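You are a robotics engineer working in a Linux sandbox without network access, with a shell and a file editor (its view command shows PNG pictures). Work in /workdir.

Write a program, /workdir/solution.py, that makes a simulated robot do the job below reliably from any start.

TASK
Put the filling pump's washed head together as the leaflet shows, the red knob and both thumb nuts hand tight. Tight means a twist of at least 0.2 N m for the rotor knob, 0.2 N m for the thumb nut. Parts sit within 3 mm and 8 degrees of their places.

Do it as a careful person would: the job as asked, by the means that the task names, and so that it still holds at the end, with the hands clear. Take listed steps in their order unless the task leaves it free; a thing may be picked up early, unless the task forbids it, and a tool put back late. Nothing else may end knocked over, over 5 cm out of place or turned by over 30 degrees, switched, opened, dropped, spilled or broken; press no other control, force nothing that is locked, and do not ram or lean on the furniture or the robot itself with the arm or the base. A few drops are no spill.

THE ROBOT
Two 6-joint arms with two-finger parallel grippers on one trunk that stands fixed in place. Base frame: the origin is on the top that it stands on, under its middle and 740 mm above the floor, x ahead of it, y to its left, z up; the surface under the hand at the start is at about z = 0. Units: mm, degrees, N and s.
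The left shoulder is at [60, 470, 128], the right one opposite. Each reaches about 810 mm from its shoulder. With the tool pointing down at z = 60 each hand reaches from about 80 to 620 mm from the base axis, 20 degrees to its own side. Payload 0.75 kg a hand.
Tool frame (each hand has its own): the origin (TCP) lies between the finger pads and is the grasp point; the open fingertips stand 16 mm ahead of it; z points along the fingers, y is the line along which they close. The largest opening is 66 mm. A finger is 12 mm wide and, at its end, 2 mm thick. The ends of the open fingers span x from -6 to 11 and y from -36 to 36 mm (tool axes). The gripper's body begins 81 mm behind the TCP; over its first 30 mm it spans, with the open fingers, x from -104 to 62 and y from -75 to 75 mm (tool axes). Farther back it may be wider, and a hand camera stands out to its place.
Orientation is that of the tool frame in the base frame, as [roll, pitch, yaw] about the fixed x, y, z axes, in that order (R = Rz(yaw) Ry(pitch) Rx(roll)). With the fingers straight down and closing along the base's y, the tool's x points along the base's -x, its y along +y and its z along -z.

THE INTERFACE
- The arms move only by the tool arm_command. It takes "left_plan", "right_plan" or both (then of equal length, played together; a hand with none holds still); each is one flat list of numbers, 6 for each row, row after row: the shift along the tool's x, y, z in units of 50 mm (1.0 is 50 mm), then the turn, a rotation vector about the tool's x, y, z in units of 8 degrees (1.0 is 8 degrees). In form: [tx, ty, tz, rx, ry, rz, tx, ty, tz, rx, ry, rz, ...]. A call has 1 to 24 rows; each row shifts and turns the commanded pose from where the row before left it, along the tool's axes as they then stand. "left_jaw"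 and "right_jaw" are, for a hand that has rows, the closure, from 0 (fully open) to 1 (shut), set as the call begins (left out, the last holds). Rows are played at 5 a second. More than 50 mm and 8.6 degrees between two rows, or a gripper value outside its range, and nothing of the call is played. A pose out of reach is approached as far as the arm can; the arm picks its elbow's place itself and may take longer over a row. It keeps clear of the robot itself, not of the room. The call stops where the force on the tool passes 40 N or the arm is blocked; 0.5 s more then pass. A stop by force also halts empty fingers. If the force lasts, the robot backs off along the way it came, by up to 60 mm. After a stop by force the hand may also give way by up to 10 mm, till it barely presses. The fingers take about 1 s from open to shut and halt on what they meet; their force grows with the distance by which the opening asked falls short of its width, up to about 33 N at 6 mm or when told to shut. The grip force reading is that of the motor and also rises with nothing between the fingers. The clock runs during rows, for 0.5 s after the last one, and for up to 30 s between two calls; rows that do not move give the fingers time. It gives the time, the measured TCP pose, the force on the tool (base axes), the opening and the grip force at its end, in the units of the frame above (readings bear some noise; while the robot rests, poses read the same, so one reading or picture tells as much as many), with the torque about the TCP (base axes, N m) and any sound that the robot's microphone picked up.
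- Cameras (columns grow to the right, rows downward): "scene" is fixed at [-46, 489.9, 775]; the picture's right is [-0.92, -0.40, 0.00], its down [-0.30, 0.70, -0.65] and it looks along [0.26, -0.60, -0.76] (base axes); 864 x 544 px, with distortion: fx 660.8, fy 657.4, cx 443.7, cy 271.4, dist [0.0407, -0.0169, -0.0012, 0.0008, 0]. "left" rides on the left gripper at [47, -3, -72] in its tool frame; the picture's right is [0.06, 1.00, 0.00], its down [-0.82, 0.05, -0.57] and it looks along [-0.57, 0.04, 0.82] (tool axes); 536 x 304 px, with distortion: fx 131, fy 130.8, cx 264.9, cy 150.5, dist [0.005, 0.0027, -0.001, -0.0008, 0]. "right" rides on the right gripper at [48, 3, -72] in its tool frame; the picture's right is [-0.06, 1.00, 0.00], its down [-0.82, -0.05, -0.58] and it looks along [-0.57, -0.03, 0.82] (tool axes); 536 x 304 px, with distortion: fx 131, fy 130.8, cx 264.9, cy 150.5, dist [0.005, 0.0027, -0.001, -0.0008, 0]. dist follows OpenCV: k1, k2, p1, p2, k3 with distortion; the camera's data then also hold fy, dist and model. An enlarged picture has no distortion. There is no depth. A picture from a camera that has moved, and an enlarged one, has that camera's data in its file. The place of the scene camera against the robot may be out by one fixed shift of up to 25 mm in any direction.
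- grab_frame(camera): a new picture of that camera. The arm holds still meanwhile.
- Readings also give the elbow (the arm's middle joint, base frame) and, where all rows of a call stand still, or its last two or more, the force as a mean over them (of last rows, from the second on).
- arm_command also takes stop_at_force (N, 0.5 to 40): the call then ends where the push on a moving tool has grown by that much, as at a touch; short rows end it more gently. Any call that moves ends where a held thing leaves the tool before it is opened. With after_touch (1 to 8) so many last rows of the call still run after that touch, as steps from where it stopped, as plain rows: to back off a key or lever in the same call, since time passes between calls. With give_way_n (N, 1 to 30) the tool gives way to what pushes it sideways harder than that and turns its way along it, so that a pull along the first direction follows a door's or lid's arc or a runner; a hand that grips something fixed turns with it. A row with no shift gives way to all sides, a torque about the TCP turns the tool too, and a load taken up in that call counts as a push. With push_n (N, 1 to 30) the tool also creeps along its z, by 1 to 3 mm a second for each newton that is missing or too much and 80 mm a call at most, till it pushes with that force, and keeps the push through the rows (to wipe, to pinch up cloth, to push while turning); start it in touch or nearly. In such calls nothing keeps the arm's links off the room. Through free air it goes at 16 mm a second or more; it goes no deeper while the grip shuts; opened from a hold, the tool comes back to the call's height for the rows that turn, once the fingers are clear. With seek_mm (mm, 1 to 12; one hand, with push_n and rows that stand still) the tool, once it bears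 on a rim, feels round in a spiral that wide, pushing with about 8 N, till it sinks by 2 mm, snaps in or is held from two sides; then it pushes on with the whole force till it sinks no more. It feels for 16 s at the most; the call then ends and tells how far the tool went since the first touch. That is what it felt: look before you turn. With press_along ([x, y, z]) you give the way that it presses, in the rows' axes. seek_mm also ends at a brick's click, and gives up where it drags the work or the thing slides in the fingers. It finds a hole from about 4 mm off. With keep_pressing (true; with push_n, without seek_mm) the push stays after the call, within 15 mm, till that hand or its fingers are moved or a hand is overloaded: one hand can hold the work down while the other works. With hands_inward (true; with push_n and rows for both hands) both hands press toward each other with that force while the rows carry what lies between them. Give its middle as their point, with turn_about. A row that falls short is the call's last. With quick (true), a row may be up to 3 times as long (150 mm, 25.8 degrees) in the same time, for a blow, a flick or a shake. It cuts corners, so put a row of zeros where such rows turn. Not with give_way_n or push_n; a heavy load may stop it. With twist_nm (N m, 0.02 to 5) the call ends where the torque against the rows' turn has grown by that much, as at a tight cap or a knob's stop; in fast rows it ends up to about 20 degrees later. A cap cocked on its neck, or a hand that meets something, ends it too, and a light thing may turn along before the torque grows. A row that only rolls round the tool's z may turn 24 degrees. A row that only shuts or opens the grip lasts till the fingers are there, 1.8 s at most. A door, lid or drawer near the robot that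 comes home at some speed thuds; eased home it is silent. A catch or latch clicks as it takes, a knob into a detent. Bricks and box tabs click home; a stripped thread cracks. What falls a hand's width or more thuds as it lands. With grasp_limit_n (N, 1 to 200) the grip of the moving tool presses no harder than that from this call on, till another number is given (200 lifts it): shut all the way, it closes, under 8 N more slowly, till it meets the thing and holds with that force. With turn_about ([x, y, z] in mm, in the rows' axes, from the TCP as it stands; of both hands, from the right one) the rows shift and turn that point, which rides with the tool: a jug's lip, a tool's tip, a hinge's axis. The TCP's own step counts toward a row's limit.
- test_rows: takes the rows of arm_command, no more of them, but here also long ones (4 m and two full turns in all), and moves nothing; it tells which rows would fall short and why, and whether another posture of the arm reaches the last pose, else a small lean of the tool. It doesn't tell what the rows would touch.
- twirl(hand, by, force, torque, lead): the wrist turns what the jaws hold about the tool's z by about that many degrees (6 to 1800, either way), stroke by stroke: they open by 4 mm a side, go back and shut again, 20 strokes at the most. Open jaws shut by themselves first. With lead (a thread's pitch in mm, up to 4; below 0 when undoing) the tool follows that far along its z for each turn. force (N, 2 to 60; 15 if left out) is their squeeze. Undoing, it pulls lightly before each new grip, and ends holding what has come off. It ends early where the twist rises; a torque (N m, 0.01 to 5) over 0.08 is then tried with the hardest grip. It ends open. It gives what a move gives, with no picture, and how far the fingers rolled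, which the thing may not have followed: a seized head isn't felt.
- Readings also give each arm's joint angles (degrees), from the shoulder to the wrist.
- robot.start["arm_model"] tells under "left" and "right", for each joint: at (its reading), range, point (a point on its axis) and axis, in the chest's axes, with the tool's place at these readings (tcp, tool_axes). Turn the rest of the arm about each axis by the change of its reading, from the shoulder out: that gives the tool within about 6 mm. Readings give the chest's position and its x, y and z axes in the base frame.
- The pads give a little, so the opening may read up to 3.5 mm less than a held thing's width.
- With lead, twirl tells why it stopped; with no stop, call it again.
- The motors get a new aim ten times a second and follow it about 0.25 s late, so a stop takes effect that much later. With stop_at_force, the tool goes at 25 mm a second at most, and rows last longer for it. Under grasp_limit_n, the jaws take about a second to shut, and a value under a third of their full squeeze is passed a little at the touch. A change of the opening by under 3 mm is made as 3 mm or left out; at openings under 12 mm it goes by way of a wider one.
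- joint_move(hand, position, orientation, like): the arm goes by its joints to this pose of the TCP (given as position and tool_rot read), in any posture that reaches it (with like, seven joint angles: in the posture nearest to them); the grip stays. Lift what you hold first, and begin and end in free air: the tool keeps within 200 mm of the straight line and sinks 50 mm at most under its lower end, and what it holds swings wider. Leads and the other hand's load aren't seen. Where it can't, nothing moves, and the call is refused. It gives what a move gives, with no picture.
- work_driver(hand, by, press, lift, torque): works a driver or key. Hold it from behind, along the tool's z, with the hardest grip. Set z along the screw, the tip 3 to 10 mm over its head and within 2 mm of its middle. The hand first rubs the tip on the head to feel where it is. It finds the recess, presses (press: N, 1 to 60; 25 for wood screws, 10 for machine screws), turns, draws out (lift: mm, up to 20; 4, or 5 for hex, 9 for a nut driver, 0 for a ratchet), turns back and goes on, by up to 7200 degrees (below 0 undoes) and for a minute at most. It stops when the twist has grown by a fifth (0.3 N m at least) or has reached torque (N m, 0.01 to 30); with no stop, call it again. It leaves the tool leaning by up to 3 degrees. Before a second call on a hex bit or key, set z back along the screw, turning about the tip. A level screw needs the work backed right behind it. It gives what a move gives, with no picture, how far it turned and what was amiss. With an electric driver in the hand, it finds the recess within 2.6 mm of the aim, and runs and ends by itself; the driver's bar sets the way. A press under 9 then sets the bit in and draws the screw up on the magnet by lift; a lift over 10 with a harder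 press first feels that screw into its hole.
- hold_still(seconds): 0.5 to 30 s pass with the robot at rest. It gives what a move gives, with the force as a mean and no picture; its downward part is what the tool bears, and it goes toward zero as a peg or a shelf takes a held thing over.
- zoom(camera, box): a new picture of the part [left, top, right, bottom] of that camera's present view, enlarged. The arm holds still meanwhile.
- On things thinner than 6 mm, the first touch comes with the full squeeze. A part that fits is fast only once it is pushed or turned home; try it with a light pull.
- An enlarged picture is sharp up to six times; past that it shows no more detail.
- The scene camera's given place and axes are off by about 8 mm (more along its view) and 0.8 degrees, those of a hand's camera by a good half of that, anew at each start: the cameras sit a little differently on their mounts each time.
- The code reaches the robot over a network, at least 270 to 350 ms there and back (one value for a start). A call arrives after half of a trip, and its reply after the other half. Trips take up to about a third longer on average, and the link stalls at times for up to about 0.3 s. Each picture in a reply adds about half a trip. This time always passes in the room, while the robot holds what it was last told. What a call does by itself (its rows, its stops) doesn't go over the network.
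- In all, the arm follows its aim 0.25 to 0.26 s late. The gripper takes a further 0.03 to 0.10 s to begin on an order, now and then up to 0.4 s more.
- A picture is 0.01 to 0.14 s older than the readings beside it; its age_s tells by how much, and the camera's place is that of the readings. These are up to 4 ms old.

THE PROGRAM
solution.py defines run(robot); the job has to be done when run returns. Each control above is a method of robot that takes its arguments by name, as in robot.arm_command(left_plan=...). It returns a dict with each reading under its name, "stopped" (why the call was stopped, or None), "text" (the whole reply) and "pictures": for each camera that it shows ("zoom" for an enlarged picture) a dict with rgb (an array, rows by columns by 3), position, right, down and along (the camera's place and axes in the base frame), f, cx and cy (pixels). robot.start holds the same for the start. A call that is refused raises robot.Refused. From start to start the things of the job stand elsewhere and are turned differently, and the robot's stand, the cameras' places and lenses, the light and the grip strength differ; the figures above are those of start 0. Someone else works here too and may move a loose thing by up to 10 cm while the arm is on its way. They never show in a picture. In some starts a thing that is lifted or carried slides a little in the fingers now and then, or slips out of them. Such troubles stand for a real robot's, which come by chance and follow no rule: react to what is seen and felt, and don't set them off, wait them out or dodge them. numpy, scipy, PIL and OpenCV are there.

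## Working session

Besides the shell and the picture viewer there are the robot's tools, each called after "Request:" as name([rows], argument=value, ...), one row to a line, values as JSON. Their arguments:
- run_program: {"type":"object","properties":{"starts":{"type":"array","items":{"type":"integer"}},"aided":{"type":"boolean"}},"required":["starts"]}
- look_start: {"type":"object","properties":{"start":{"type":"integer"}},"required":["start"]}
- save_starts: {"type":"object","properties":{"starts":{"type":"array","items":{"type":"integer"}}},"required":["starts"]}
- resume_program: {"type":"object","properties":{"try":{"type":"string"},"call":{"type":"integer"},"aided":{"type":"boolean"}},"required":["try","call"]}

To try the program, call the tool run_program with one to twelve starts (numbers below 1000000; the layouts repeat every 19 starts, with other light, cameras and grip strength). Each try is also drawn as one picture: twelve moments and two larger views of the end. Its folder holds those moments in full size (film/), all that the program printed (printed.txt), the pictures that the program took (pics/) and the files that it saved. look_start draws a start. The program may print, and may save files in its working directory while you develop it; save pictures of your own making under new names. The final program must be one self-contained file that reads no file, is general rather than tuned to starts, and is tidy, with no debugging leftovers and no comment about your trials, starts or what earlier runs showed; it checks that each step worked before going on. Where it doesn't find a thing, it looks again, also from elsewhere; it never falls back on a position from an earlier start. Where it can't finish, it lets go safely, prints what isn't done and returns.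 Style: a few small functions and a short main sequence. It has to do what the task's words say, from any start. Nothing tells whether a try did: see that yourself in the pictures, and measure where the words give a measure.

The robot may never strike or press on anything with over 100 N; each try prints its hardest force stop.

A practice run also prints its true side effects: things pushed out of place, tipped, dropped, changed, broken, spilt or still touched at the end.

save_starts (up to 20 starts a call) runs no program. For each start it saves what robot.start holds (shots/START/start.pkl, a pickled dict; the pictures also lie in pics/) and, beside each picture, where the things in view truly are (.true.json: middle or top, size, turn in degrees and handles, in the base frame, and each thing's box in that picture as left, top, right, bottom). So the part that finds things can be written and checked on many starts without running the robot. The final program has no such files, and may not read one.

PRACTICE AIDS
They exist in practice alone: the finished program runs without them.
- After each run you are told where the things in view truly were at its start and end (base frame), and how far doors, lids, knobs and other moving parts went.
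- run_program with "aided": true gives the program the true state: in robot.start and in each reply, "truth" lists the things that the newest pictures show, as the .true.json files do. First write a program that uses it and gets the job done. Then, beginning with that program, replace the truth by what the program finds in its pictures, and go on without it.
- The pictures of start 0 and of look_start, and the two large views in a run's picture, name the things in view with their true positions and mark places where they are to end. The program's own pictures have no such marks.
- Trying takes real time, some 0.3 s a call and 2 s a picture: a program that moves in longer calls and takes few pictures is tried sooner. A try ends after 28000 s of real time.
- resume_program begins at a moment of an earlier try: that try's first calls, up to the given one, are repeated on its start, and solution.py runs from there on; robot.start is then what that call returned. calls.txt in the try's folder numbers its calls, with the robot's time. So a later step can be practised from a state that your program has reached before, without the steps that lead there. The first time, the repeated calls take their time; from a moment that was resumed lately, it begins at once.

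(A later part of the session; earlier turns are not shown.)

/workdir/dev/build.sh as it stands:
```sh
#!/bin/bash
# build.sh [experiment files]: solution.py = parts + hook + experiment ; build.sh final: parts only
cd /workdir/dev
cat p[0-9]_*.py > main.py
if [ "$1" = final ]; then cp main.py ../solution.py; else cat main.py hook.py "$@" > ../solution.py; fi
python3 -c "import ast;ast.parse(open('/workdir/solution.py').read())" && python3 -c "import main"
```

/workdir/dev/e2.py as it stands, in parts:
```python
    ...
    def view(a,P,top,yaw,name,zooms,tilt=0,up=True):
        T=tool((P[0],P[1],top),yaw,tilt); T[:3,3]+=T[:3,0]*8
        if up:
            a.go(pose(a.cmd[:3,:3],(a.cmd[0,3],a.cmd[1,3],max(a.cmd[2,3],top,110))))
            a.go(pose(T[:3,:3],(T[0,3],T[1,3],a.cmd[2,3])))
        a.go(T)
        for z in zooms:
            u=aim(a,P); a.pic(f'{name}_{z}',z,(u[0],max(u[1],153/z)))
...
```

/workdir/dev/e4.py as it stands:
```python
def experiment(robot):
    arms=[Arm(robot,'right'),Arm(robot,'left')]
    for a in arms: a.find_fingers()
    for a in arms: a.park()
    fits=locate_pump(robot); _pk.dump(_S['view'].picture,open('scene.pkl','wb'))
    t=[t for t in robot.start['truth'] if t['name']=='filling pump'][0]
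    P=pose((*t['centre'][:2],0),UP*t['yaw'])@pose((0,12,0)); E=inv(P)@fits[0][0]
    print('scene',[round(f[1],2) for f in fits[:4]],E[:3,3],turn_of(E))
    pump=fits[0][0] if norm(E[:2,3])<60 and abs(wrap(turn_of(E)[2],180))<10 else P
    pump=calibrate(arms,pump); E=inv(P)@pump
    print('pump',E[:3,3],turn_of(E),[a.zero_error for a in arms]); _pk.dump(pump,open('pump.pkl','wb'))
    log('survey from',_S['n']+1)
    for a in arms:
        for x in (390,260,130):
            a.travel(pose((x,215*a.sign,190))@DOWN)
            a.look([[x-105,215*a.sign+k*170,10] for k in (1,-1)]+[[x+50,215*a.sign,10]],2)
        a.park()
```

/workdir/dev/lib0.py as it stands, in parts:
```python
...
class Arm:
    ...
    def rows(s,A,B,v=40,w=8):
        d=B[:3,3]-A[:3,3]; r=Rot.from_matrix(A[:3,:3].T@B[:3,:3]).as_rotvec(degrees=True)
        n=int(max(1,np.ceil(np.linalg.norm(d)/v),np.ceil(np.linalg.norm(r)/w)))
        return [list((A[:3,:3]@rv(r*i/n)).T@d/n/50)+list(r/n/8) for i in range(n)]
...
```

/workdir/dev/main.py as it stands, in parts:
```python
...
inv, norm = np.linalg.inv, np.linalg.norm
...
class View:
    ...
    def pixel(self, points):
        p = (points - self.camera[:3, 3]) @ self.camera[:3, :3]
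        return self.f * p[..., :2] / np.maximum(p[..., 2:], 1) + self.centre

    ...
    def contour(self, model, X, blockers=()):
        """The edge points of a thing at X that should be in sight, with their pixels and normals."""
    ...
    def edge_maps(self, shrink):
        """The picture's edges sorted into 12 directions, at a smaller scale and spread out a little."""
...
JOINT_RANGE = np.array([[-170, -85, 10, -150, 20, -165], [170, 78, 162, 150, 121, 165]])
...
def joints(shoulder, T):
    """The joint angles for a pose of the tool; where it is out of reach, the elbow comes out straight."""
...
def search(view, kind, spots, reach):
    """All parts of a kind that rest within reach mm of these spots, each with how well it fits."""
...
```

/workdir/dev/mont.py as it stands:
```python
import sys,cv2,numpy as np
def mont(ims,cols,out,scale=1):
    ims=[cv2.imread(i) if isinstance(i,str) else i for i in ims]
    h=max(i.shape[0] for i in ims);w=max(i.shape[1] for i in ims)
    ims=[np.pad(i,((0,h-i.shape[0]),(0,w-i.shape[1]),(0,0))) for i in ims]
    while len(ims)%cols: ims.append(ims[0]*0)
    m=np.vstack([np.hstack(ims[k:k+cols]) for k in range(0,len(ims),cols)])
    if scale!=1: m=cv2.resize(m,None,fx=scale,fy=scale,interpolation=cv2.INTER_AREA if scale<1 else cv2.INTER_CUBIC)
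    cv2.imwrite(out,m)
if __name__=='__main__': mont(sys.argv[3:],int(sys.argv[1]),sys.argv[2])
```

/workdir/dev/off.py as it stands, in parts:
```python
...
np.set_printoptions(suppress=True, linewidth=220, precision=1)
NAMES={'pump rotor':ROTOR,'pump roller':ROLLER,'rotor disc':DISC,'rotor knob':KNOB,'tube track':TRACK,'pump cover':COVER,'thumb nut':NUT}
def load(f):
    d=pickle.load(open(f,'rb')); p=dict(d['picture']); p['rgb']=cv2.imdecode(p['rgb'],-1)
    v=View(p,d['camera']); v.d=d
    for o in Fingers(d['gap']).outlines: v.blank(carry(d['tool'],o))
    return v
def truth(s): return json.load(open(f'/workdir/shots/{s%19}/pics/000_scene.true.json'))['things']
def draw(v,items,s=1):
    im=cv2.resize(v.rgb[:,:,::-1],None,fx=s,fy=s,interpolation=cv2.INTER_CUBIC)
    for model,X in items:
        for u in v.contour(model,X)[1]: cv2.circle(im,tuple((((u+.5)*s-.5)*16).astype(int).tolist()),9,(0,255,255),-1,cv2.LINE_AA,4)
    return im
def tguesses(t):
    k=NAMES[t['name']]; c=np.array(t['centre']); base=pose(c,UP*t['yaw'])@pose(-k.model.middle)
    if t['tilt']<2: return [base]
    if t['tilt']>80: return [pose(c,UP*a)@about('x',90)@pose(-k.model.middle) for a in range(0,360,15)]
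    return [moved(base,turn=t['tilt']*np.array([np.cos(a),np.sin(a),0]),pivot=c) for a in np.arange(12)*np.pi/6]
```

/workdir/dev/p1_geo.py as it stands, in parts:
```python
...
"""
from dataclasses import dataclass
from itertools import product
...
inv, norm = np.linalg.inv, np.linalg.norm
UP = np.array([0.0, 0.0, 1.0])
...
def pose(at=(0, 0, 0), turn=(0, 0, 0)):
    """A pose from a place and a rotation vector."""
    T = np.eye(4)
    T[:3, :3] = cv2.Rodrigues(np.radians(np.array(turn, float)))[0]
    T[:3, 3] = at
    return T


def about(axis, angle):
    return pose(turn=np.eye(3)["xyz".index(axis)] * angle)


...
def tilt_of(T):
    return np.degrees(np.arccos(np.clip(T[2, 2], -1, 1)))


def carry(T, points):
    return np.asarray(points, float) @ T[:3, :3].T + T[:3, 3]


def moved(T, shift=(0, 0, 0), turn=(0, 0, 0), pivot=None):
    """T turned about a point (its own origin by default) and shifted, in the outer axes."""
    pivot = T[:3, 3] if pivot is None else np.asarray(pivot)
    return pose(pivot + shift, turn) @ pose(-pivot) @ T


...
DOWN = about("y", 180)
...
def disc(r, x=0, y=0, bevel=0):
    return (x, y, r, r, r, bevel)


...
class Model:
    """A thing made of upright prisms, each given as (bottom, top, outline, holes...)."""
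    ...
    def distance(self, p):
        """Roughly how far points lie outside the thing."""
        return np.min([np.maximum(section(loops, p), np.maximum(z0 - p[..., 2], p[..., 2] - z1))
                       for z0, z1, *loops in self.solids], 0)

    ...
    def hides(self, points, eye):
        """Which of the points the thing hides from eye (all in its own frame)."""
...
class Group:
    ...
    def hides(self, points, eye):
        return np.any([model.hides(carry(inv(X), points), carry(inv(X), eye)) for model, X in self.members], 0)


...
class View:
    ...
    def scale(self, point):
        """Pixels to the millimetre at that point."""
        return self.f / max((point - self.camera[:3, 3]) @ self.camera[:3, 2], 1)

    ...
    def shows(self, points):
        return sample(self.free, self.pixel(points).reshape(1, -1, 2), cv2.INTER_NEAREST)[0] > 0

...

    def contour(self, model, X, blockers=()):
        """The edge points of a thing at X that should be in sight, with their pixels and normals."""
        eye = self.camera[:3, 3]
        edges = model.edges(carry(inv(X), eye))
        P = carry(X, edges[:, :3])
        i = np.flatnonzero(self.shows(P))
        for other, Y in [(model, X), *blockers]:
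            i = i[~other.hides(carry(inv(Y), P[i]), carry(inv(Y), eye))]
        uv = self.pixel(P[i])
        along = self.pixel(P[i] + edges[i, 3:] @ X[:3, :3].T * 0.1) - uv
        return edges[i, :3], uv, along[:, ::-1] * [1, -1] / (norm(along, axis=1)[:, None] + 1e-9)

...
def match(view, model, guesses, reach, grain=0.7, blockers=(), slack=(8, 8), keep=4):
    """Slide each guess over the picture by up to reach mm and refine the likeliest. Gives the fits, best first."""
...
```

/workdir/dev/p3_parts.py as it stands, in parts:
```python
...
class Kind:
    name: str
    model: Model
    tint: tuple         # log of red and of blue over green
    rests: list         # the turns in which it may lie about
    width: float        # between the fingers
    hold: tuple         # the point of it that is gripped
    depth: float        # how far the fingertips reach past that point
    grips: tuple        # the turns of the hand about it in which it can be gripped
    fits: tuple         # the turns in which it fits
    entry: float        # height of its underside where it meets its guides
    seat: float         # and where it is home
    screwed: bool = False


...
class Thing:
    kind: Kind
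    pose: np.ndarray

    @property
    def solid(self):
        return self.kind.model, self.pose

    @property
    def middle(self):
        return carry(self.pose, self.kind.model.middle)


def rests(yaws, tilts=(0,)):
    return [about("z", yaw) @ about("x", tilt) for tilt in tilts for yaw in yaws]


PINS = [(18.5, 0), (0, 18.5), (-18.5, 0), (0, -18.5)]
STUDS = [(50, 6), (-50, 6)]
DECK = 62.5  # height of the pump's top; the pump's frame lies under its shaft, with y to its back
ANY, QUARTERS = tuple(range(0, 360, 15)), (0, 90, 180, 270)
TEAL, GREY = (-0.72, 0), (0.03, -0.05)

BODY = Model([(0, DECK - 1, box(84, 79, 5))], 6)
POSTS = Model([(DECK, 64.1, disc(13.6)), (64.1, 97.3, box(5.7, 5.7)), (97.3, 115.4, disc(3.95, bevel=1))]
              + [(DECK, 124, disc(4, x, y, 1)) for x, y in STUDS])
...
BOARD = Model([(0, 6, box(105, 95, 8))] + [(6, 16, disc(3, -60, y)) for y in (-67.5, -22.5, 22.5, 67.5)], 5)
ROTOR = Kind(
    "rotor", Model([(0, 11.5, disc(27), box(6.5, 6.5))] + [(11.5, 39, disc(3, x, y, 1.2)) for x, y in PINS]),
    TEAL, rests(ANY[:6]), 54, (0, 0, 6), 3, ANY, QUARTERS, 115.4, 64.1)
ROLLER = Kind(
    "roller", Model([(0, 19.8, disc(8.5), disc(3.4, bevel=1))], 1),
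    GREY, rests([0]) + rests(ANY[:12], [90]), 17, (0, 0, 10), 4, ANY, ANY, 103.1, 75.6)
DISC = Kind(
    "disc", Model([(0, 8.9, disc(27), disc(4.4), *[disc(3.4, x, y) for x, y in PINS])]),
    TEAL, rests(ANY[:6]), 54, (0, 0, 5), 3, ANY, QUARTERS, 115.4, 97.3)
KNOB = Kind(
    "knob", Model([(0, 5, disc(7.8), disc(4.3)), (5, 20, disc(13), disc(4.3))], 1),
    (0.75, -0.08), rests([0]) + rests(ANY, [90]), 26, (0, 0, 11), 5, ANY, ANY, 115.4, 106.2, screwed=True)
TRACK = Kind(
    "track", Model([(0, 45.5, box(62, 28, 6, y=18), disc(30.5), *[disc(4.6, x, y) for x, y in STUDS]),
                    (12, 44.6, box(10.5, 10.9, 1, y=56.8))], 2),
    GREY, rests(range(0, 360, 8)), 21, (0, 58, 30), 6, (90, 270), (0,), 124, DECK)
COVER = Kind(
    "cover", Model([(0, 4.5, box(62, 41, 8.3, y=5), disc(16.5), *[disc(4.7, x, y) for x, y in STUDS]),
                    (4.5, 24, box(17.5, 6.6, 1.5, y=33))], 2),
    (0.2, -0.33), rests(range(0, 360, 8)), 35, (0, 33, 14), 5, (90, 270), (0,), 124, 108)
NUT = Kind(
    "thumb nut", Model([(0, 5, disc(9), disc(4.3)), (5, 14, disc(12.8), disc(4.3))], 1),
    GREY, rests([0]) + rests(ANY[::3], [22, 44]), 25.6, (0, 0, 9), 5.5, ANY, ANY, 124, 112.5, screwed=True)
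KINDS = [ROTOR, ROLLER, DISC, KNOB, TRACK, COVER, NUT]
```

```bash
cd /workdir/dev; cat > t3.py <<'EOF'
from off import *
GRID=np.array([(x,y,3) for x in range(30,480,70) for y in range(-420,421,70)],float)
out=[]
for s in map(int,sys.argv[2:]):
    for f in sorted(glob.glob(f'/workdir/runs/007_start{s}/v*.pkl'))[-6:]:
        v=load(f)
        for k in KINDS:
            for sc,th in search(v,k,GRID,40):
                if sc>.45:
                    m=[t for t in truth(s) if NAMES.get(t['name']) is k and norm(th.middle-t['centre'])<(18 if s==18 else 11)]
                    out.append((s,f,k.name,th.pose,sc,m[0] if m else None))
pickle.dump(out,open(sys.argv[1],'wb'))
EOF
export OMP_NUM_THREADS=1 OPENBLAS_NUM_THREADS=1; python3 t3.py /tmp/c1.pkl 0 1 2 4 5 6 & python3 t3.py /tmp/c2.pkl 8 10 11 12 17 18; wait
cat > t4.py <<'EOF'
from off import *
C=pickle.load(open('/tmp/c1.pkl','rb'))+pickle.load(open('/tmp/c2.pkl','rb')); K={k.name:k for k in KINDS}
V={}; rows={}
def sc2(v,m,X,shrink=1):
    _,uv,n=v.contour(m,X); k=np.round(np.arctan2(n[:,1],n[:,0])*12/np.pi).astype(int)%12; u,w=((uv+.5)/shrink).astype(int).T
    return v.edge_maps(shrink)[k,w,u].sum()/(len(k)+5)
for s,f,n,X,sc,t in C:
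    if f not in V: V.clear(); V[f]=load(f)
    v=V[f]; rows.setdefault(n,[]).append((sc,sc2(v,K[n].model,X),t is not None,s,f,X,t))
for n,r in rows.items():
    for j in (0,1):
        best={}
        for x in r:
            if x[2]: key=(x[3],*x[6]['centre']); best[key]=max(best.get(key,0),x[j])
        print(n,j,'true best',np.round(sorted(best.values())[:6],2).tolist(),'false',np.round(sorted([x[j] for x in r if not x[2]])[::-1][:12],2).tolist())
ims=[]
for n in ('roller','thumb nut'):
  seen=[]
  for x in sorted([x for x in rows[n] if not x[2]],key=lambda x:-x[1]):
    if any(x[3]==a and norm(x[5][:3,3]-b)<12 for a,b in seen): continue
    seen.append((x[3],x[5][:3,3])); v=load(x[4]); im=draw(v,[(K[n].model,x[5])],3); u=(v.pixel(x[5][:3,3])*3).astype(int); ims.append(cv2.getRectSubPix(im,(160,160),tuple(map(float,u))))
    if len(seen)==12: break
mont(ims,6,'/tmp/a.png')
EOF
python3 t4.py
```

```text
roller 0 true best [0.63, 0.65, 0.65, 0.66, 0.67, 0.67] false [0.76, 0.76, 0.76, 0.75, 0.74, 0.74, 0.73, 0.73, 0.72, 0.72, 0.72, 0.72]
roller 1 true best [0.25999999046325684, 0.27000001072883606, 0.2800000011920929, 0.2800000011920929, 0.28999999165534973, 0.28999999165534973] false [0.4099999964237213, 0.3799999952316284, 0.3700000047683716, 0.36000001430511475, 0.36000001430511475, 0.36000001430511475, 0.36000001430511475, 0.36000001430511475, 0.3499999940395355, 0.3499999940395355, 0.3499999940395355, 0.3499999940395355]
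track 0 true best [0.76, 0.79, 0.8, 0.81, 0.82, 0.83] false [0.51, 0.51, 0.49, 0.49, 0.49, 0.49, 0.49, 0.46, 0.45]
track 1 true best [0.41999998688697815, 0.41999998688697815, 0.41999998688697815, 0.4300000071525574, 0.4399999976158142, 0.4399999976158142] false [0.27000001072883606, 0.25, 0.25, 0.25, 0.25, 0.25, 0.25, 0.23999999463558197, 0.2199999988079071]
thumb nut 0 true best [0.69, 0.69, 0.7, 0.72, 0.74, 0.74] false [0.79, 0.79, 0.78, 0.77, 0.76, 0.76, 0.75, 0.72, 0.71, 0.7, 0.69, 0.68]
thumb nut 1 true best [0.2199999988079071, 0.25999999046325684, 0.27000001072883606, 0.2800000011920929, 0.33000001311302185, 0.3799999952316284] false [0.46000000834465027, 0.38999998569488525, 0.3799999952316284, 0.3700000047683716, 0.3700000047683716, 0.3700000047683716, 0.36000001430511475, 0.3499999940395355, 0.3199999928474426, 0.3100000023841858, 0.3100000023841858, 0.3100000023841858]
cover 0 true best [0.7, 0.76, 0.77, 0.79, 0.79, 0.81] false [0.47]
cover 1 true best [0.41999998688697815, 0.4399999976158142, 0.44999998807907104, 0.44999998807907104, 0.4699999988079071, 0.4699999988079071] false [0.20000000298023224]
rotor 0 true best [0.64, 0.68, 0.7, 0.73, 0.75, 0.75] false [0.6, 0.53, 0.52, 0.52, 0.51, 0.49, 0.49, 0.48, 0.47, 0.47, 0.47, 0.47]
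rotor 1 true best [0.25, 0.25999999046325684, 0.27000001072883606, 0.2800000011920929, 0.2800000011920929, 0.28999999165534973] false [0.2199999988079071, 0.20999999344348907, 0.20000000298023224, 0.20000000298023224, 0.20000000298023224, 0.1899999976158142, 0.1899999976158142, 0.1899999976158142, 0.18000000715255737, 0.18000000715255737, 0.18000000715255737, 0.17000000178813934]
disc 0 true best [0.66, 0.74, 0.74, 0.74, 0.76, 0.79] false [0.69, 0.68, 0.68, 0.67, 0.67, 0.67, 0.67, 0.66, 0.66, 0.64, 0.64, 0.64]
disc 1 true best [0.4000000059604645, 0.4099999964237213, 0.4099999964237213, 0.41999998688697815, 0.41999998688697815, 0.41999998688697815] false [0.3400000035762787, 0.33000001311302185, 0.3199999928474426, 0.3199999928474426, 0.3199999928474426, 0.3199999928474426, 0.3199999928474426, 0.3100000023841858, 0.30000001192092896, 0.30000001192092896, 0.28999999165534973, 0.28999999165534973]
knob 0 true best [0.61, 0.67, 0.7, 0.72, 0.72, 0.73] false [0.49]
knob 1 true best [0.25999999046325684, 0.25999999046325684, 0.30000001192092896, 0.33000001311302185, 0.4000000059604645, 0.4099999964237213] false [0.18000000715255737]
```

View /tmp/a.png

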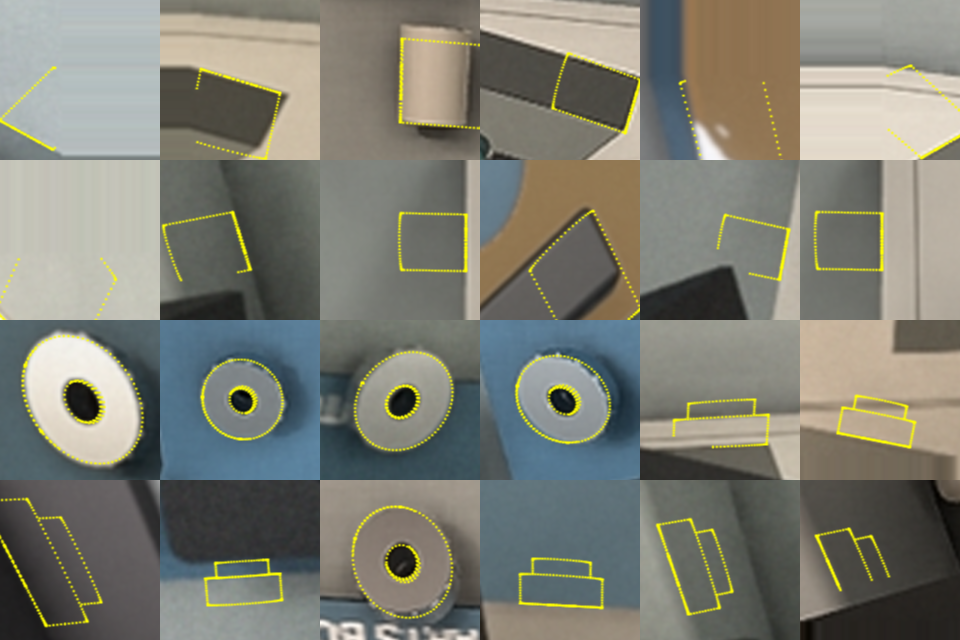

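```bash
cd /workdir/dev; python3 - <<'EOF'
s=open('p1_geo.py').read()
s=s.replace("""        uv = self.pixel(P[i])
        along =""","""        cells = self.pixel(P[i]) // max(self.scale(carry(X, model.middle)), 2)
        i = i[np.unique(cells @ [1, 9999], return_index=True)[1]]
        uv = self.pixel(P[i])
        along =""")
open('p1_geo.py','w').write(s)
s=open('t4.py').read().replace("np.round(sorted(best.values())[:6],2).tolist()","np.float64(sorted(best.values())[:6]).round(2).tolist()").replace("np.round(sorted([x[j] for x in r if not x[2]])[::-1][:12],2)","np.float64(sorted([x[j] for x in r if not x[2]])[::-1][:12]).round(2)")
open('t4.py','w').write(s)
s=open('t3.py').read().replace("(18 if s==18 else 11)","(22 if s==18 else 16)")
open('t3.py','w').write(s)
EOF
./build.sh e4.py; export OMP_NUM_THREADS=1 OPENBLAS_NUM_THREADS=1; python3 t3.py /tmp/c1.pkl 0 1 2 4 5 6 & python3 t3.py /tmp/c2.pkl 8 10 11 12 17 18; wait; python3 t4.py
```

```text
roller 0 true best [0.58, 0.62, 0.63, 0.64, 0.64, 0.64] false [0.7, 0.64, 0.62, 0.62, 0.62, 0.62, 0.62, 0.61, 0.61, 0.61, 0.61, 0.61]
roller 1 true best [0.28, 0.28, 0.29, 0.29, 0.3, 0.31] false [0.37, 0.33, 0.33, 0.32, 0.31, 0.31, 0.29, 0.29, 0.29, 0.29, 0.29, 0.29]
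track 0 true best [0.74, 0.8, 0.81, 0.82, 0.82, 0.83] false [0.5, 0.48, 0.47, 0.47, 0.47]
track 1 true best [0.42, 0.43, 0.43, 0.44, 0.44, 0.44] false [0.26, 0.23, 0.23, 0.23, 0.2]
thumb nut 0 true best [0.66, 0.67, 0.69, 0.69, 0.71, 0.72] false [0.66, 0.63, 0.61, 0.6, 0.59, 0.59, 0.59, 0.58, 0.57, 0.57, 0.56, 0.56]
thumb nut 1 true best [0.2, 0.22, 0.27, 0.28, 0.33, 0.39] false [0.32, 0.29, 0.28, 0.28, 0.27, 0.27, 0.26, 0.25, 0.25, 0.24, 0.24, 0.23]
cover 0 true best [0.7, 0.73, 0.76, 0.78, 0.8, 0.81] false []
cover 1 true best [0.42, 0.44, 0.45, 0.46, 0.47, 0.48] false []
rotor 0 true best [0.64, 0.71, 0.74, 0.77, 0.78, 0.78] false [0.56, 0.56, 0.55, 0.55, 0.55, 0.55, 0.55, 0.54, 0.54, 0.54, 0.53, 0.53]
rotor 1 true best [0.3, 0.3, 0.32, 0.32, 0.33, 0.33] false [0.28, 0.27, 0.27, 0.26, 0.26, 0.26, 0.26, 0.26, 0.26, 0.25, 0.25, 0.25]
disc 0 true best [0.67, 0.71, 0.74, 0.74, 0.76, 0.79] false [0.72, 0.71, 0.68, 0.67, 0.67, 0.67, 0.66, 0.66, 0.66, 0.65, 0.65, 0.65]
disc 1 true best [0.4, 0.41, 0.41, 0.42, 0.42, 0.42] false [0.33, 0.33, 0.32, 0.32, 0.31, 0.3, 0.3, 0.3, 0.3, 0.3, 0.3, 0.3]
knob 0 true best [0.62, 0.67, 0.68, 0.71, 0.73, 0.75] false []
knob 1 true best [0.28, 0.29, 0.32, 0.37, 0.43, 0.43] false []
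```

View /tmp/a.png

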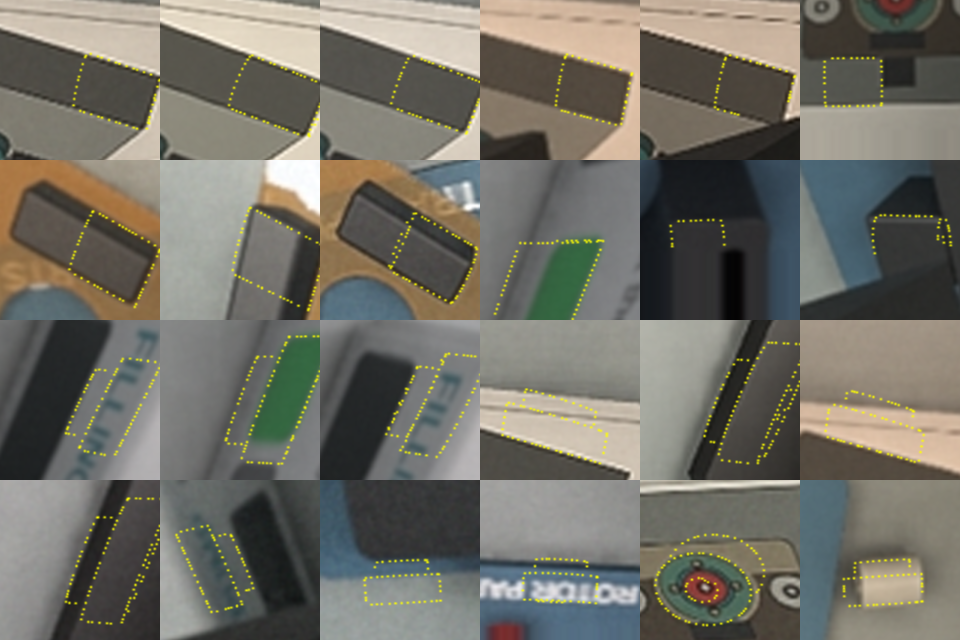

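```bash
cd /workdir/dev; python3 - <<'EOF'
s=open('p3_parts.py').read()
s=s.replace("tint: tuple         # log of red and of blue over green","tint: tuple         # logs of red and of blue over green, and of its least brightness over the picture's")
s=s.replace("TEAL, GREY = (-0.72, 0), (0.03, -0.05)","TEAL, RED, ORANGE = (-0.72, 0, -2), (0.75, -0.08, -2), (0.2, -0.33, -1)\nWHITE, STEEL, BLACK = (0.04, -0.07, 0), (0.02, -0.04, -0.5), (0, 0, -3)")
s=s.replace("GREY, rests([0]) + rests(ANY[:12]","WHITE, rests([0]) + rests(ANY[:12]").replace("(0.75, -0.08), rests","RED, rests").replace("GREY, rests(range","BLACK, rests(range").replace("(0.2, -0.33), rests","ORANGE, rests").replace("GREY, rests([0])","STEEL, rests([0])")
s=s.replace("KINDS = [ROTOR, ROLLER, DISC, KNOB, TRACK, COVER, NUT]","KINDS = [TRACK, COVER, DISC, ROTOR, KNOB, NUT, ROLLER]  # the easiest to tell come first")
open('p3_parts.py','w').write(s)
EOF
cat > p5_search.py <<'EOF'
# ---------------------------------------------------------------- finding the parts

def tinted(view, kind):
    """Which pixels have the colour of that kind of part."""
    green = view.tone[..., 1]
    hue = view.tone[..., [0, 2]] - green[..., None]
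    return (norm(hue - kind.tint[:2], axis=2) < 0.22) & (green > np.median(green) + kind.tint[2])


def share_tinted(view, mask, thing):
    """How much of a thing's picture has its colour."""
    patch = np.zeros(mask.shape, np.uint8)
    cv2.fillConvexPoly(patch, cv2.convexHull(np.int32(view.pixel(thing.points))), 1)
    return mask[patch > 0].sum() / (patch.sum() + 1)


def search(view, kind, spots, reach, blockers):
    """The parts of a kind that rest within reach mm of these spots."""
    model, mask, found = kind.model, tinted(view, kind), []
    turns = [moved(T, -np.r_[carry(T, model.middle)[:2], carry(T, model.points)[:, 2].min()]) for T in kind.rests]
    for spot in spots:
        (u, v), r = view.pixel(spot).astype(int), int(view.scale(spot) * (reach + model.radius))
        if not view.shows(spot)[0] or mask[max(v - r, 0):v + r, max(u - r, 0):u + r].sum() < 100:
            continue
        for X, score in match(view, model, [moved(T, spot) for T in turns], reach, 0.9, slack=(5, 15), keep=8):
            thing = Thing(kind, X, score)
            shown = len(view.in_sight(thing.points, blockers)) / len(model.points)
            if abs(thing.bottom - spot[2]) < 12 and shown > 0.65 and share_tinted(view, mask, thing) > 0.3:
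                found.append(Thing(kind, X, score * (0.8 + 0.2 * shown)))
    return found


def sift(found, known=()):
    """The known things, and the best of the new finds that don't stand in them or in one another."""
    things = list(known)
    for kind in KINDS:
        finds = sorted((t for t in found if t.kind is kind and t.score > 0.5), key=lambda t: -t.score)
        for thing in finds:
            wanted = sum(t.kind is kind for t in things) < SEQUENCE.count(kind)
            if wanted and not any(thing.overlaps(other) for other in things):
                things.append(thing)
    return things


EOF
python3 - <<'EOF'
s=open('p3_parts.py').read()
s=s.replace("""    pose: np.ndarray

""","""    pose: np.ndarray
    score: float = 1.0

""")
s=s.replace("""        return carry(self.pose, self.kind.model.middle)
""","""        return carry(self.pose, self.kind.model.middle)

    @property
    def points(self):
        return carry(self.pose, self.kind.model.points)

    @property
    def bottom(self):
        return self.points[:, 2].min()

    def overlaps(self, other):
        return norm(self.middle - other.middle) < 0.65 * max(self.kind.model.radius, other.kind.model.radius) + 6
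""")
s=s.replace("KINDS = [","SEQUENCE = [ROTOR, ROLLER, ROLLER, ROLLER, ROLLER, DISC, KNOB, TRACK, COVER, NUT, NUT]\nKINDS = [")
open('p3_parts.py','w').write(s)
s=open('p1_geo.py').read()
s=s.replace('''    def contour(self, model, X, blockers=()):''','''    def in_sight(self, points, blockers):
        """The numbers of the points that nothing hides."""
        i = np.flatnonzero(self.shows(points))
        for model, X in blockers:
            i = i[~model.hides(carry(inv(X), points[i]), carry(inv(X), self.camera[:3, 3]))]
        return i

    def contour(self, model, X, blockers=()):''')
s=s.replace('''        eye = self.camera[:3, 3]
        edges = model.edges(carry(inv(X), eye))
        P = carry(X, edges[:, :3])
        i = np.flatnonzero(self.shows(P))
        for other, Y in [(model, X), *blockers]:
            i = i[~other.hides(carry(inv(Y), P[i]), carry(inv(Y), eye))]
''','''        edges = model.edges(carry(inv(X), self.camera[:3, 3]))
        P = carry(X, edges[:, :3])
        i = self.in_sight(P, [(model, X), *blockers])
''')
open('p1_geo.py','w').write(s)
EOF
./build.sh e4.py; cat > t2.py <<'EOF'
from off import *
GRID=np.array([(x,y,3) for x in range(30,480,70) for y in range(-420,421,70)],float)
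for s in map(int,sys.argv[1:]):
    vs=[load(f) for f in sorted(glob.glob(f'/workdir/runs/007_start{s}/v*.pkl'))[-6:]]; pump=pickle.load(open(f'/workdir/runs/007_start{s}/pump.pkl','rb'))
    t0=time.time(); found=[f for v in vs for k in KINDS for f in search(v,k,GRID,40,[(BODY,pump)])]
    things=sift(found); T=[t for t in truth(s) if t['name'] in NAMES]; good=[];bad=[]
    for th in things:
        m=[t for t in T if NAMES[t['name']] is th.kind and norm(th.middle-t['centre'])<18]
        if m: T.remove(m[0]); good.append(th.score); d=abs(min(tilt_of(th.pose),180-tilt_of(th.pose))-m[0]['tilt']); 
        if not m or d>15: bad.append((th.kind.name,round(th.score,2),th.middle.round(),round(tilt_of(th.pose)),m[0]['tilt'] if m else None))
    rest=sorted([(round(float(f.score),2),f.kind.name) for f in found if not any(f.overlaps(o) for o in things)])[::-1]
    print(s,round(time.time()-t0),'s min good',round(min(good),2),'missed',[(t['name'],t['centre'],t['tilt']) for t in T],'next',rest[:2],*[f'\n    {b}' for b in bad]); 
    pickle.dump([(t.kind.name,t.pose) for t in things],open(f'/tmp/things{s}.pkl','wb'))
EOF
export OMP_NUM_THREADS=1 OPENBLAS_NUM_THREADS=1; python3 t2.py 0 1 2 4 5 6 > /tmp/o1 & python3 t2.py 8 10 11 12 17 18 > /tmp/o2; wait; cat /tmp/o1 /tmp/o2 | sed 's/np.float64//g; s/array//g'
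```

```text
0 31 s min good 0.64 missed [] next [(0.6, 'thumb nut'), (0.51, 'thumb nut')] 
    ('thumb nut', (0.77), ([265., 127.,  11.]), 24, 0)
1 32 s min good 0.68 missed [] next [(0.59, 'thumb nut'), (0.57, 'thumb nut')] 
    ('thumb nut', (0.88), ([217., 267.,  13.]), 17, 0) 
    ('thumb nut', (0.72), ([125., 324.,   7.]), 26, 0)
2 35 s min good 0.65 missed [] next [(0.56, 'thumb nut'), (0.55, 'thumb nut')] 
    ('thumb nut', (0.65), ([175., 118.,  10.]), 29, 0)
4 33 s min good 0.67 missed [] next [(0.47, 'roller'), (0.46, 'roller')]
5 33 s min good 0.64 missed [] next [(0.53, 'thumb nut'), (0.52, 'thumb nut')] 
    ('thumb nut', (0.71), ([215.,  99.,   9.]), 24, 0)
6 34 s min good 0.69 missed [] next [(0.58, 'thumb nut'), (0.55, 'thumb nut')] 
    ('thumb nut', (0.88), ([193., 140.,  11.]), 17, 0) 
    ('thumb nut', (0.87), ([168., 267.,  12.]), 17, 0)
8 31 s min good 0.65 missed [] next [(0.55, 'thumb nut'), (0.46, 'roller')] 
    ('thumb nut', (0.85), ([305., 149.,  14.]), 18, 0)
10 31 s min good 0.63 missed [('pump cover', [210.0, -293.0, 19.0], 0)] next [(0.47, 'roller'), (0.46, 'thumb nut')]
11 34 s min good 0.74 missed [] next [(0.61, 'thumb nut'), (0.59, 'thumb nut')] 
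    ('thumb nut', (0.87), ([318., 158.,  12.]), 16, 0)
12 32 s min good 0.64 missed [] next [(0.53, 'thumb nut'), (0.52, 'roller')]
17 30 s min good 0.67 missed [] next [(0.56, 'thumb nut'), (0.52, 'thumb nut')]
18 38 s min good 0.58 missed [] next [(0.5, 'roller'), (0.5, 'roller')] 
    ('thumb nut', (0.78), ([174., 147.,  15.]), 20, 0)
```

```bash
cd /workdir/dev; cat > p6_plan.py <<'EOF'
# ---------------------------------------------------------------- choosing a grasp

FINGER = np.array([[-81, -33, 25, 8, 42], [-50, -25, 21, 6, 42], [-35, -20, 18, 5, 25], [16, -1.4, 8.5, 0, 1.6]])
HOUSING = np.array([p for x, y, z in [((-35, 30), (-75, 75), (-125, -81)), ((-104, -35), (-23, 23), (-140, -81)),
                                      ((30, 64), (-12, 12), (-95, -66))]
                    for p in product(np.linspace(*x, 4), np.linspace(*y, 5), z)])
STANDS = Model([(0, 500, disc(50))] + [(0, h, disc(r, 60, y)) for h, r in ((20, 108), (140, 75)) for y in (470, -470)], 50)
SPARE = 10  # how much wider than a part the fingers open
HOVER = 12  # how far over its guides a part is lined up


@lru_cache
def hand_points(gap):
    """Points all over the hand, and the room that each should have."""
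    points = [HOUSING]
    for z in (16, 12, 8, 3, -3, -10, -18, -26, -35, -43, -50, -65, -81):
        x0, x1, y0, y1 = (np.interp(z, FINGER[:, 0], c) for c in FINGER.T[1:])
        points += [list(product(np.linspace(x0, x1, 4), (side * (y0 + gap / 2), side * (y1 + gap / 2)), [z]))
                   for side in (1, -1)]
    points = np.vstack(points)
    return points, 2.5 + 0.08 * (16 - points[:, 2])


def crowding(points, room, obstacles):
    """A cost for points that come too near the table or other things."""
    gaps = [points[:, 2] + 0.5]
    for model, X in obstacles:
        if norm(points - carry(X, model.middle), axis=1).min() < model.radius + 10:
            gaps.append(model.distance(carry(inv(X), points)) + (0.5 if model is BOARD else 0))
    return sum(max((room - gap).max(), 0) ** 2 for gap in gaps)


def awkwardness(arm, T, rise, gap, obstacles):
    """A cost for having the hand at T, with this opening, and lifting it by rise mm."""
    cost = (tilt_of(T @ DOWN) / 30) ** 2
    for P in (T, moved(T, UP * rise)):
        q = joints(arm.shoulder, P)
        spare = np.minimum(q - JOINT_RANGE[0], JOINT_RANGE[1] - q)
        if spare.min() < 0:
            return np.inf
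        cost += (np.maximum(1 - spare / [10, 10, 25, 30, 10, 25], 0) ** 2).sum() * 3 + (q[3] / 90) ** 2
    points, room = hand_points(gap)
    return cost + crowding(carry(T, points), room, obstacles)


@dataclass
class Grasp:
    tool: np.ndarray    # the tool's pose in the part's frame
    lean: float         # the angle between the fingers and the part's axis
    width: float


def grasps(kind):
    pad = pose((0 if kind.screwed else -3, 0, kind.depth - 16))
    leans = (0, 10, 20, 30) + (40, 50, 60) * (kind.grips is ANY and kind.fits is ANY) + (4,) * kind.screwed
    return [Grasp(pose(kind.hold, UP * yaw) @ about("y", lean) @ DOWN @ pad, abs(lean), kind.width)
            for yaw in kind.grips for lean in sorted({*leans, *np.negative(leans)})]


def alike(thing):
    """The poses that a part's present one can't be told from; a round part gets a level y axis."""
    kind, X = thing.kind, thing.pose
    if kind.fits is not ANY or tilt_of(X) < 8:
        return [X]
    X = X @ about("z", np.degrees(np.arctan2(X[2, 1], X[2, 0])))
    flipped = moved(X, turn=X[:3, 1] * 180, pivot=thing.middle)
    return [X, flipped] if kind is ROLLER and tilt_of(X) > 60 else [X]


@dataclass
class Plan:
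    cost: float
    arm: Arm = None
    start: np.ndarray = None
    grasp: Grasp = None
    goal: np.ndarray = None


def best_plan(arms, thing, goals, rise, lean_cost, obstacles):
    """The best way to take a part to one of the goals (each a cost and a pose), which it meets from rise mm above."""
    picks = [Plan(awkwardness(arm, X @ grasp.tool, 25, grasp.width + SPARE, obstacles + [thing.solid])
                  + lean_cost(grasp.lean), arm, X, grasp)
             for arm, X, grasp in product(arms, alike(thing), grasps(thing.kind)) if lean_cost(grasp.lean) < np.inf]
    best, known = Plan(np.inf), {}
    for pick in sorted(picks, key=lambda p: p.cost):
        for cost, goal in goals:
            if pick.cost + cost < best.cost:
                T = goal @ pick.grasp.tool
                key = (pick.arm, *np.round(T.ravel(), 2))
                if key not in known:
                    known[key] = awkwardness(pick.arm, T, rise, pick.grasp.width + 6, obstacles)
                if pick.cost + cost + known[key] < best.cost:
                    best = replace(pick, cost=pick.cost + cost + known[key], goal=goal)
    return best


EOF
sed -i 's/^from dataclasses import dataclass/from dataclasses import dataclass, replace\nfrom functools import lru_cache/' p1_geo.py
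./build.sh e4.py; cat > t5.py <<'EOF'
from off import *
class A:
    def __init__(s,side): s.side=side; s.shoulder=np.array([60,470 if side=='left' else -470,128])
arms=[A('right'),A('left')]
def world(s):
    T=truth(s); t=[t for t in T if t['name']=='filling pump'][0]; pump=pose((*t['centre'][:2],0),UP*t['yaw'])
    t=[t for t in T if t['name']=='rotor parts board'][0]; board=pose((*t['centre'][:2],0),UP*(t['yaw']+90))
    try: seen=pickle.load(open(f'/tmp/things{s}.pkl','rb'))
    except OSError: seen=[]
    things=[]
    for t in T:
        if t['name'] not in NAMES: continue
        k=NAMES[t['name']]; g=tguesses(t); c=np.array(t['centre'])
        if t['tilt']>80:
            m=[X for n,X in seen if n==k.name and norm(carry(X,k.model.middle)-c)<18]
            ax=m[0][:3,2] if m else about('z',t['yaw'])[:3,0]
            X=max(g,key=lambda X:X[:3,2]@ax); X=moved(X,UP*.4)
        else: X=max(g,key=lambda X:min(BOARD.distance(carry(inv(board)@X,k.model.points)).min(),carry(X,k.model.points)[:,2].min()))
        things.append(Thing(k,X))
    return pump,board,things
SPOTS=[(x,y) for x in (-55,0,55) for y in (-57,57)]
if __name__=='__main__':
  for s in map(int,sys.argv[1:]):
    pump,board,things=world(s); fitted=[]; line=[]; t0=time.time()
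    for k in SEQUENCE:
        th=[t for t in things if t.kind is k][0]; things.remove(th)
        obs=[(STANDS,pose()),(BODY,pump),(POSTS,pump),(BOARD,board)]+[t.solid for t in things+fitted]
        n=sum(t.kind is k for t in fitted); xy=PINS[n] if k is ROLLER else STUDS[n] if k is NUT else (0,0)
        goals=[(0,pump@pose((*xy,k.seat),UP*y)) for y in k.fits]
        lc=lambda l:(l/15)**2 if l<=(4 if k.screwed else 30) else np.inf
        p=best_plan(arms,th,goals,k.entry-k.seat+HOVER,lc,obs); txt=f'{p.arm.side[0]}{p.grasp.lean}:{p.cost:.0f}' if p.arm else '-'
        if p.cost>6:
            sg=[(0,pump@pose((x,y,DECK),UP*yaw)) for x,y in SPOTS for yaw in ANY[::2] if k is not NUT or y<0]
            q=best_plan(arms,th,sg,20,lambda l:0,obs) if k not in(TRACK,COVER) else Plan(np.inf)
            if q.arm:
                r=best_plan(arms,Thing(k,q.goal),goals,k.entry-k.seat+HOVER,lc,obs)
                txt+=f'({q.arm.side[0]}{q.grasp.lean}:{q.cost:.0f}>'+(f'{r.arm.side[0]}{r.grasp.lean}:{r.cost:.0f})' if r.arm else '-)')
        line.append(k.name[-3:]+('*' if tilt_of(th.pose)>60 else '')+' '+txt); fitted.append(Thing(k,goals[0][1]))
    print(s,*line,round(time.time()-t0),'s',sep=' ')
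EOF
export OMP_NUM_THREADS=1 OPENBLAS_NUM_THREADS=1; python3 t5.py 0 1 2 3 4 5 6 7 8 9 > /tmp/o1 & python3 t5.py 10 11 12 13 14 15 16 17 18 > /tmp/o2; wait; cat /tmp/o1 /tmp/o2
```

```text
0 tor l0:1 ler* l30:220(l50:6>r0:0) ler l10:3 ler* l30:394(l60:13>r10:1) ler l10:1 isc l10:1 nob l4:0 ack r10:1 ver r0:0 nut -(l0:0>r0:0) nut l0:0 4 s
1 tor l0:0 ler l20:13(l20:4>l0:0) ler l10:2 ler* l30:242(l50:5>l10:1) ler l10:1 isc l0:0 nob l0:0 ack r10:30 ver r0:0 nut l0:0 nut l4:0 2 s
2 tor l0:1 ler l10:2 ler r10:1 ler* l30:445(l60:6>r10:1) ler l10:1 isc l0:1 nob* l4:3441(l60:7>r0:0) ack r10:1 ver r10:1 nut -(l0:0>r0:0) nut l0:0 3 s
3 tor l0:0 ler l10:2 ler l10:3 ler l10:2 ler l10:1 isc l0:0 nob r0:0 ack r10:1 ver r0:0 nut -(l0:0>r0:0) nut l0:0 2 s
4 tor l0:0 ler r10:1 ler* l30:209(l50:5>r10:1) ler* l30:392(l60:9>r10:1) ler l10:1 isc l0:0 nob l4:0 ack r10:1 ver r0:0 nut -(l20:1>r0:0) nut l4:7(l10:1>r0:0) 5 s
5 tor l0:0 ler* l30:374(l60:8>r0:0) ler* l30:716(l60:35>r10:1) ler* l30:497(r60:7>r10:1) ler l10:1 isc l0:0 nob l4:0 ack r10:1 ver r0:0 nut -(l10:1>r0:0) nut l0:0 4 s
6 tor l0:0 ler l0:0 ler l10:1 ler l10:3 ler l10:1 isc l0:0 nob* l4:3155(l50:6>l0:0) ack r0:1 ver r0:0 nut l4:0 nut l4:0 2 s
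7 tor l0:0 ler r10:1 ler l10:1 ler l10:2 ler l10:1 isc l0:0 nob l4:0 ack r10:1 ver r0:0 nut -(l20:1>r0:0) nut l0:0 2 s
8 tor l0:0 ler l0:0 ler l10:1 ler l10:1 ler r20:3 isc l0:0 nob l4:0 ack r20:28 ver r10:2 nut l4:2 nut l0:0 1 s
9 tor l0:0 ler l0:0 ler l10:1 ler l10:2 ler* l30:477(r60:6>r10:3) isc l0:0 nob l0:0 ack r10:1 ver r0:0 nut l4:2 nut l0:0 2 s
10 tor l10:1 ler l10:2 ler r20:3 ler* l30:293(l60:6>r10:1) ler* l30:312(l60:6>r10:1) isc l10:1 nob l4:1 ack r10:1 ver r0:0 nut -(l0:0>r0:0) nut l0:0 3 s
11 tor l0:0 ler r0:0 ler* l30:210(l50:6>r10:1) ler l10:2 ler l10:1 isc l0:0 nob l4:0 ack r10:1 ver r0:0 nut -(l0:0>r0:0) nut l0:0 3 s
12 tor l0:0 ler* l30:354(l50:6>r0:0) ler l10:1 ler l10:2 ler l10:1 isc l0:0 nob* l4:3440(l60:7>r0:0) ack r10:1 ver r0:0 nut r0:0 nut l0:0 3 s
13 tor l0:0 ler l0:0 ler* l30:239(l60:6>l10:1) ler l0:3 ler l10:1 isc l0:0 nob l0:0 ack r10:7 ver r10:1 nut l0:0 nut -(l0:0>r0:0) 3 s
14 tor l0:0 ler* l30:244(l50:11>r0:0) ler l10:1 ler l10:2 ler l10:1 isc l0:0 nob l4:0 ack r10:1 ver r0:0 nut -(l0:0>r0:0) nut l0:0 3 s
15 tor l0:0 ler l0:0 ler* l30:459(l60:7>r10:1) ler l0:4 ler r10:1 isc l0:0 nob l0:0 ack r10:2 ver r0:0 nut l4:2 nut -(l0:0>r0:0) 3 s
16 tor l0:0 ler r10:1 ler* l30:211(l50:6>r10:1) ler l10:2 ler l10:1 isc l0:0 nob l4:0 ack r10:1 ver r0:0 nut -(l0:0>r0:0) nut l4:2 3 s
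17 tor l20:3 ler* l30:207(l50:6>r0:0) ler r20:4 ler r20:3 ler l10:1 isc l20:3 nob -(l0:0>r0:0) ack r10:2 ver r10:1 nut l4:2 nut -(l0:0>r0:0) 3 s
18 tor l0:0 ler l0:0 ler l10:1 ler l10:1 ler l10:3 isc l0:0 nob* l4:8537(l60:346>l0:0) ack r10:2 ver r0:0 nut l0:0 nut l0:0 2 s
```

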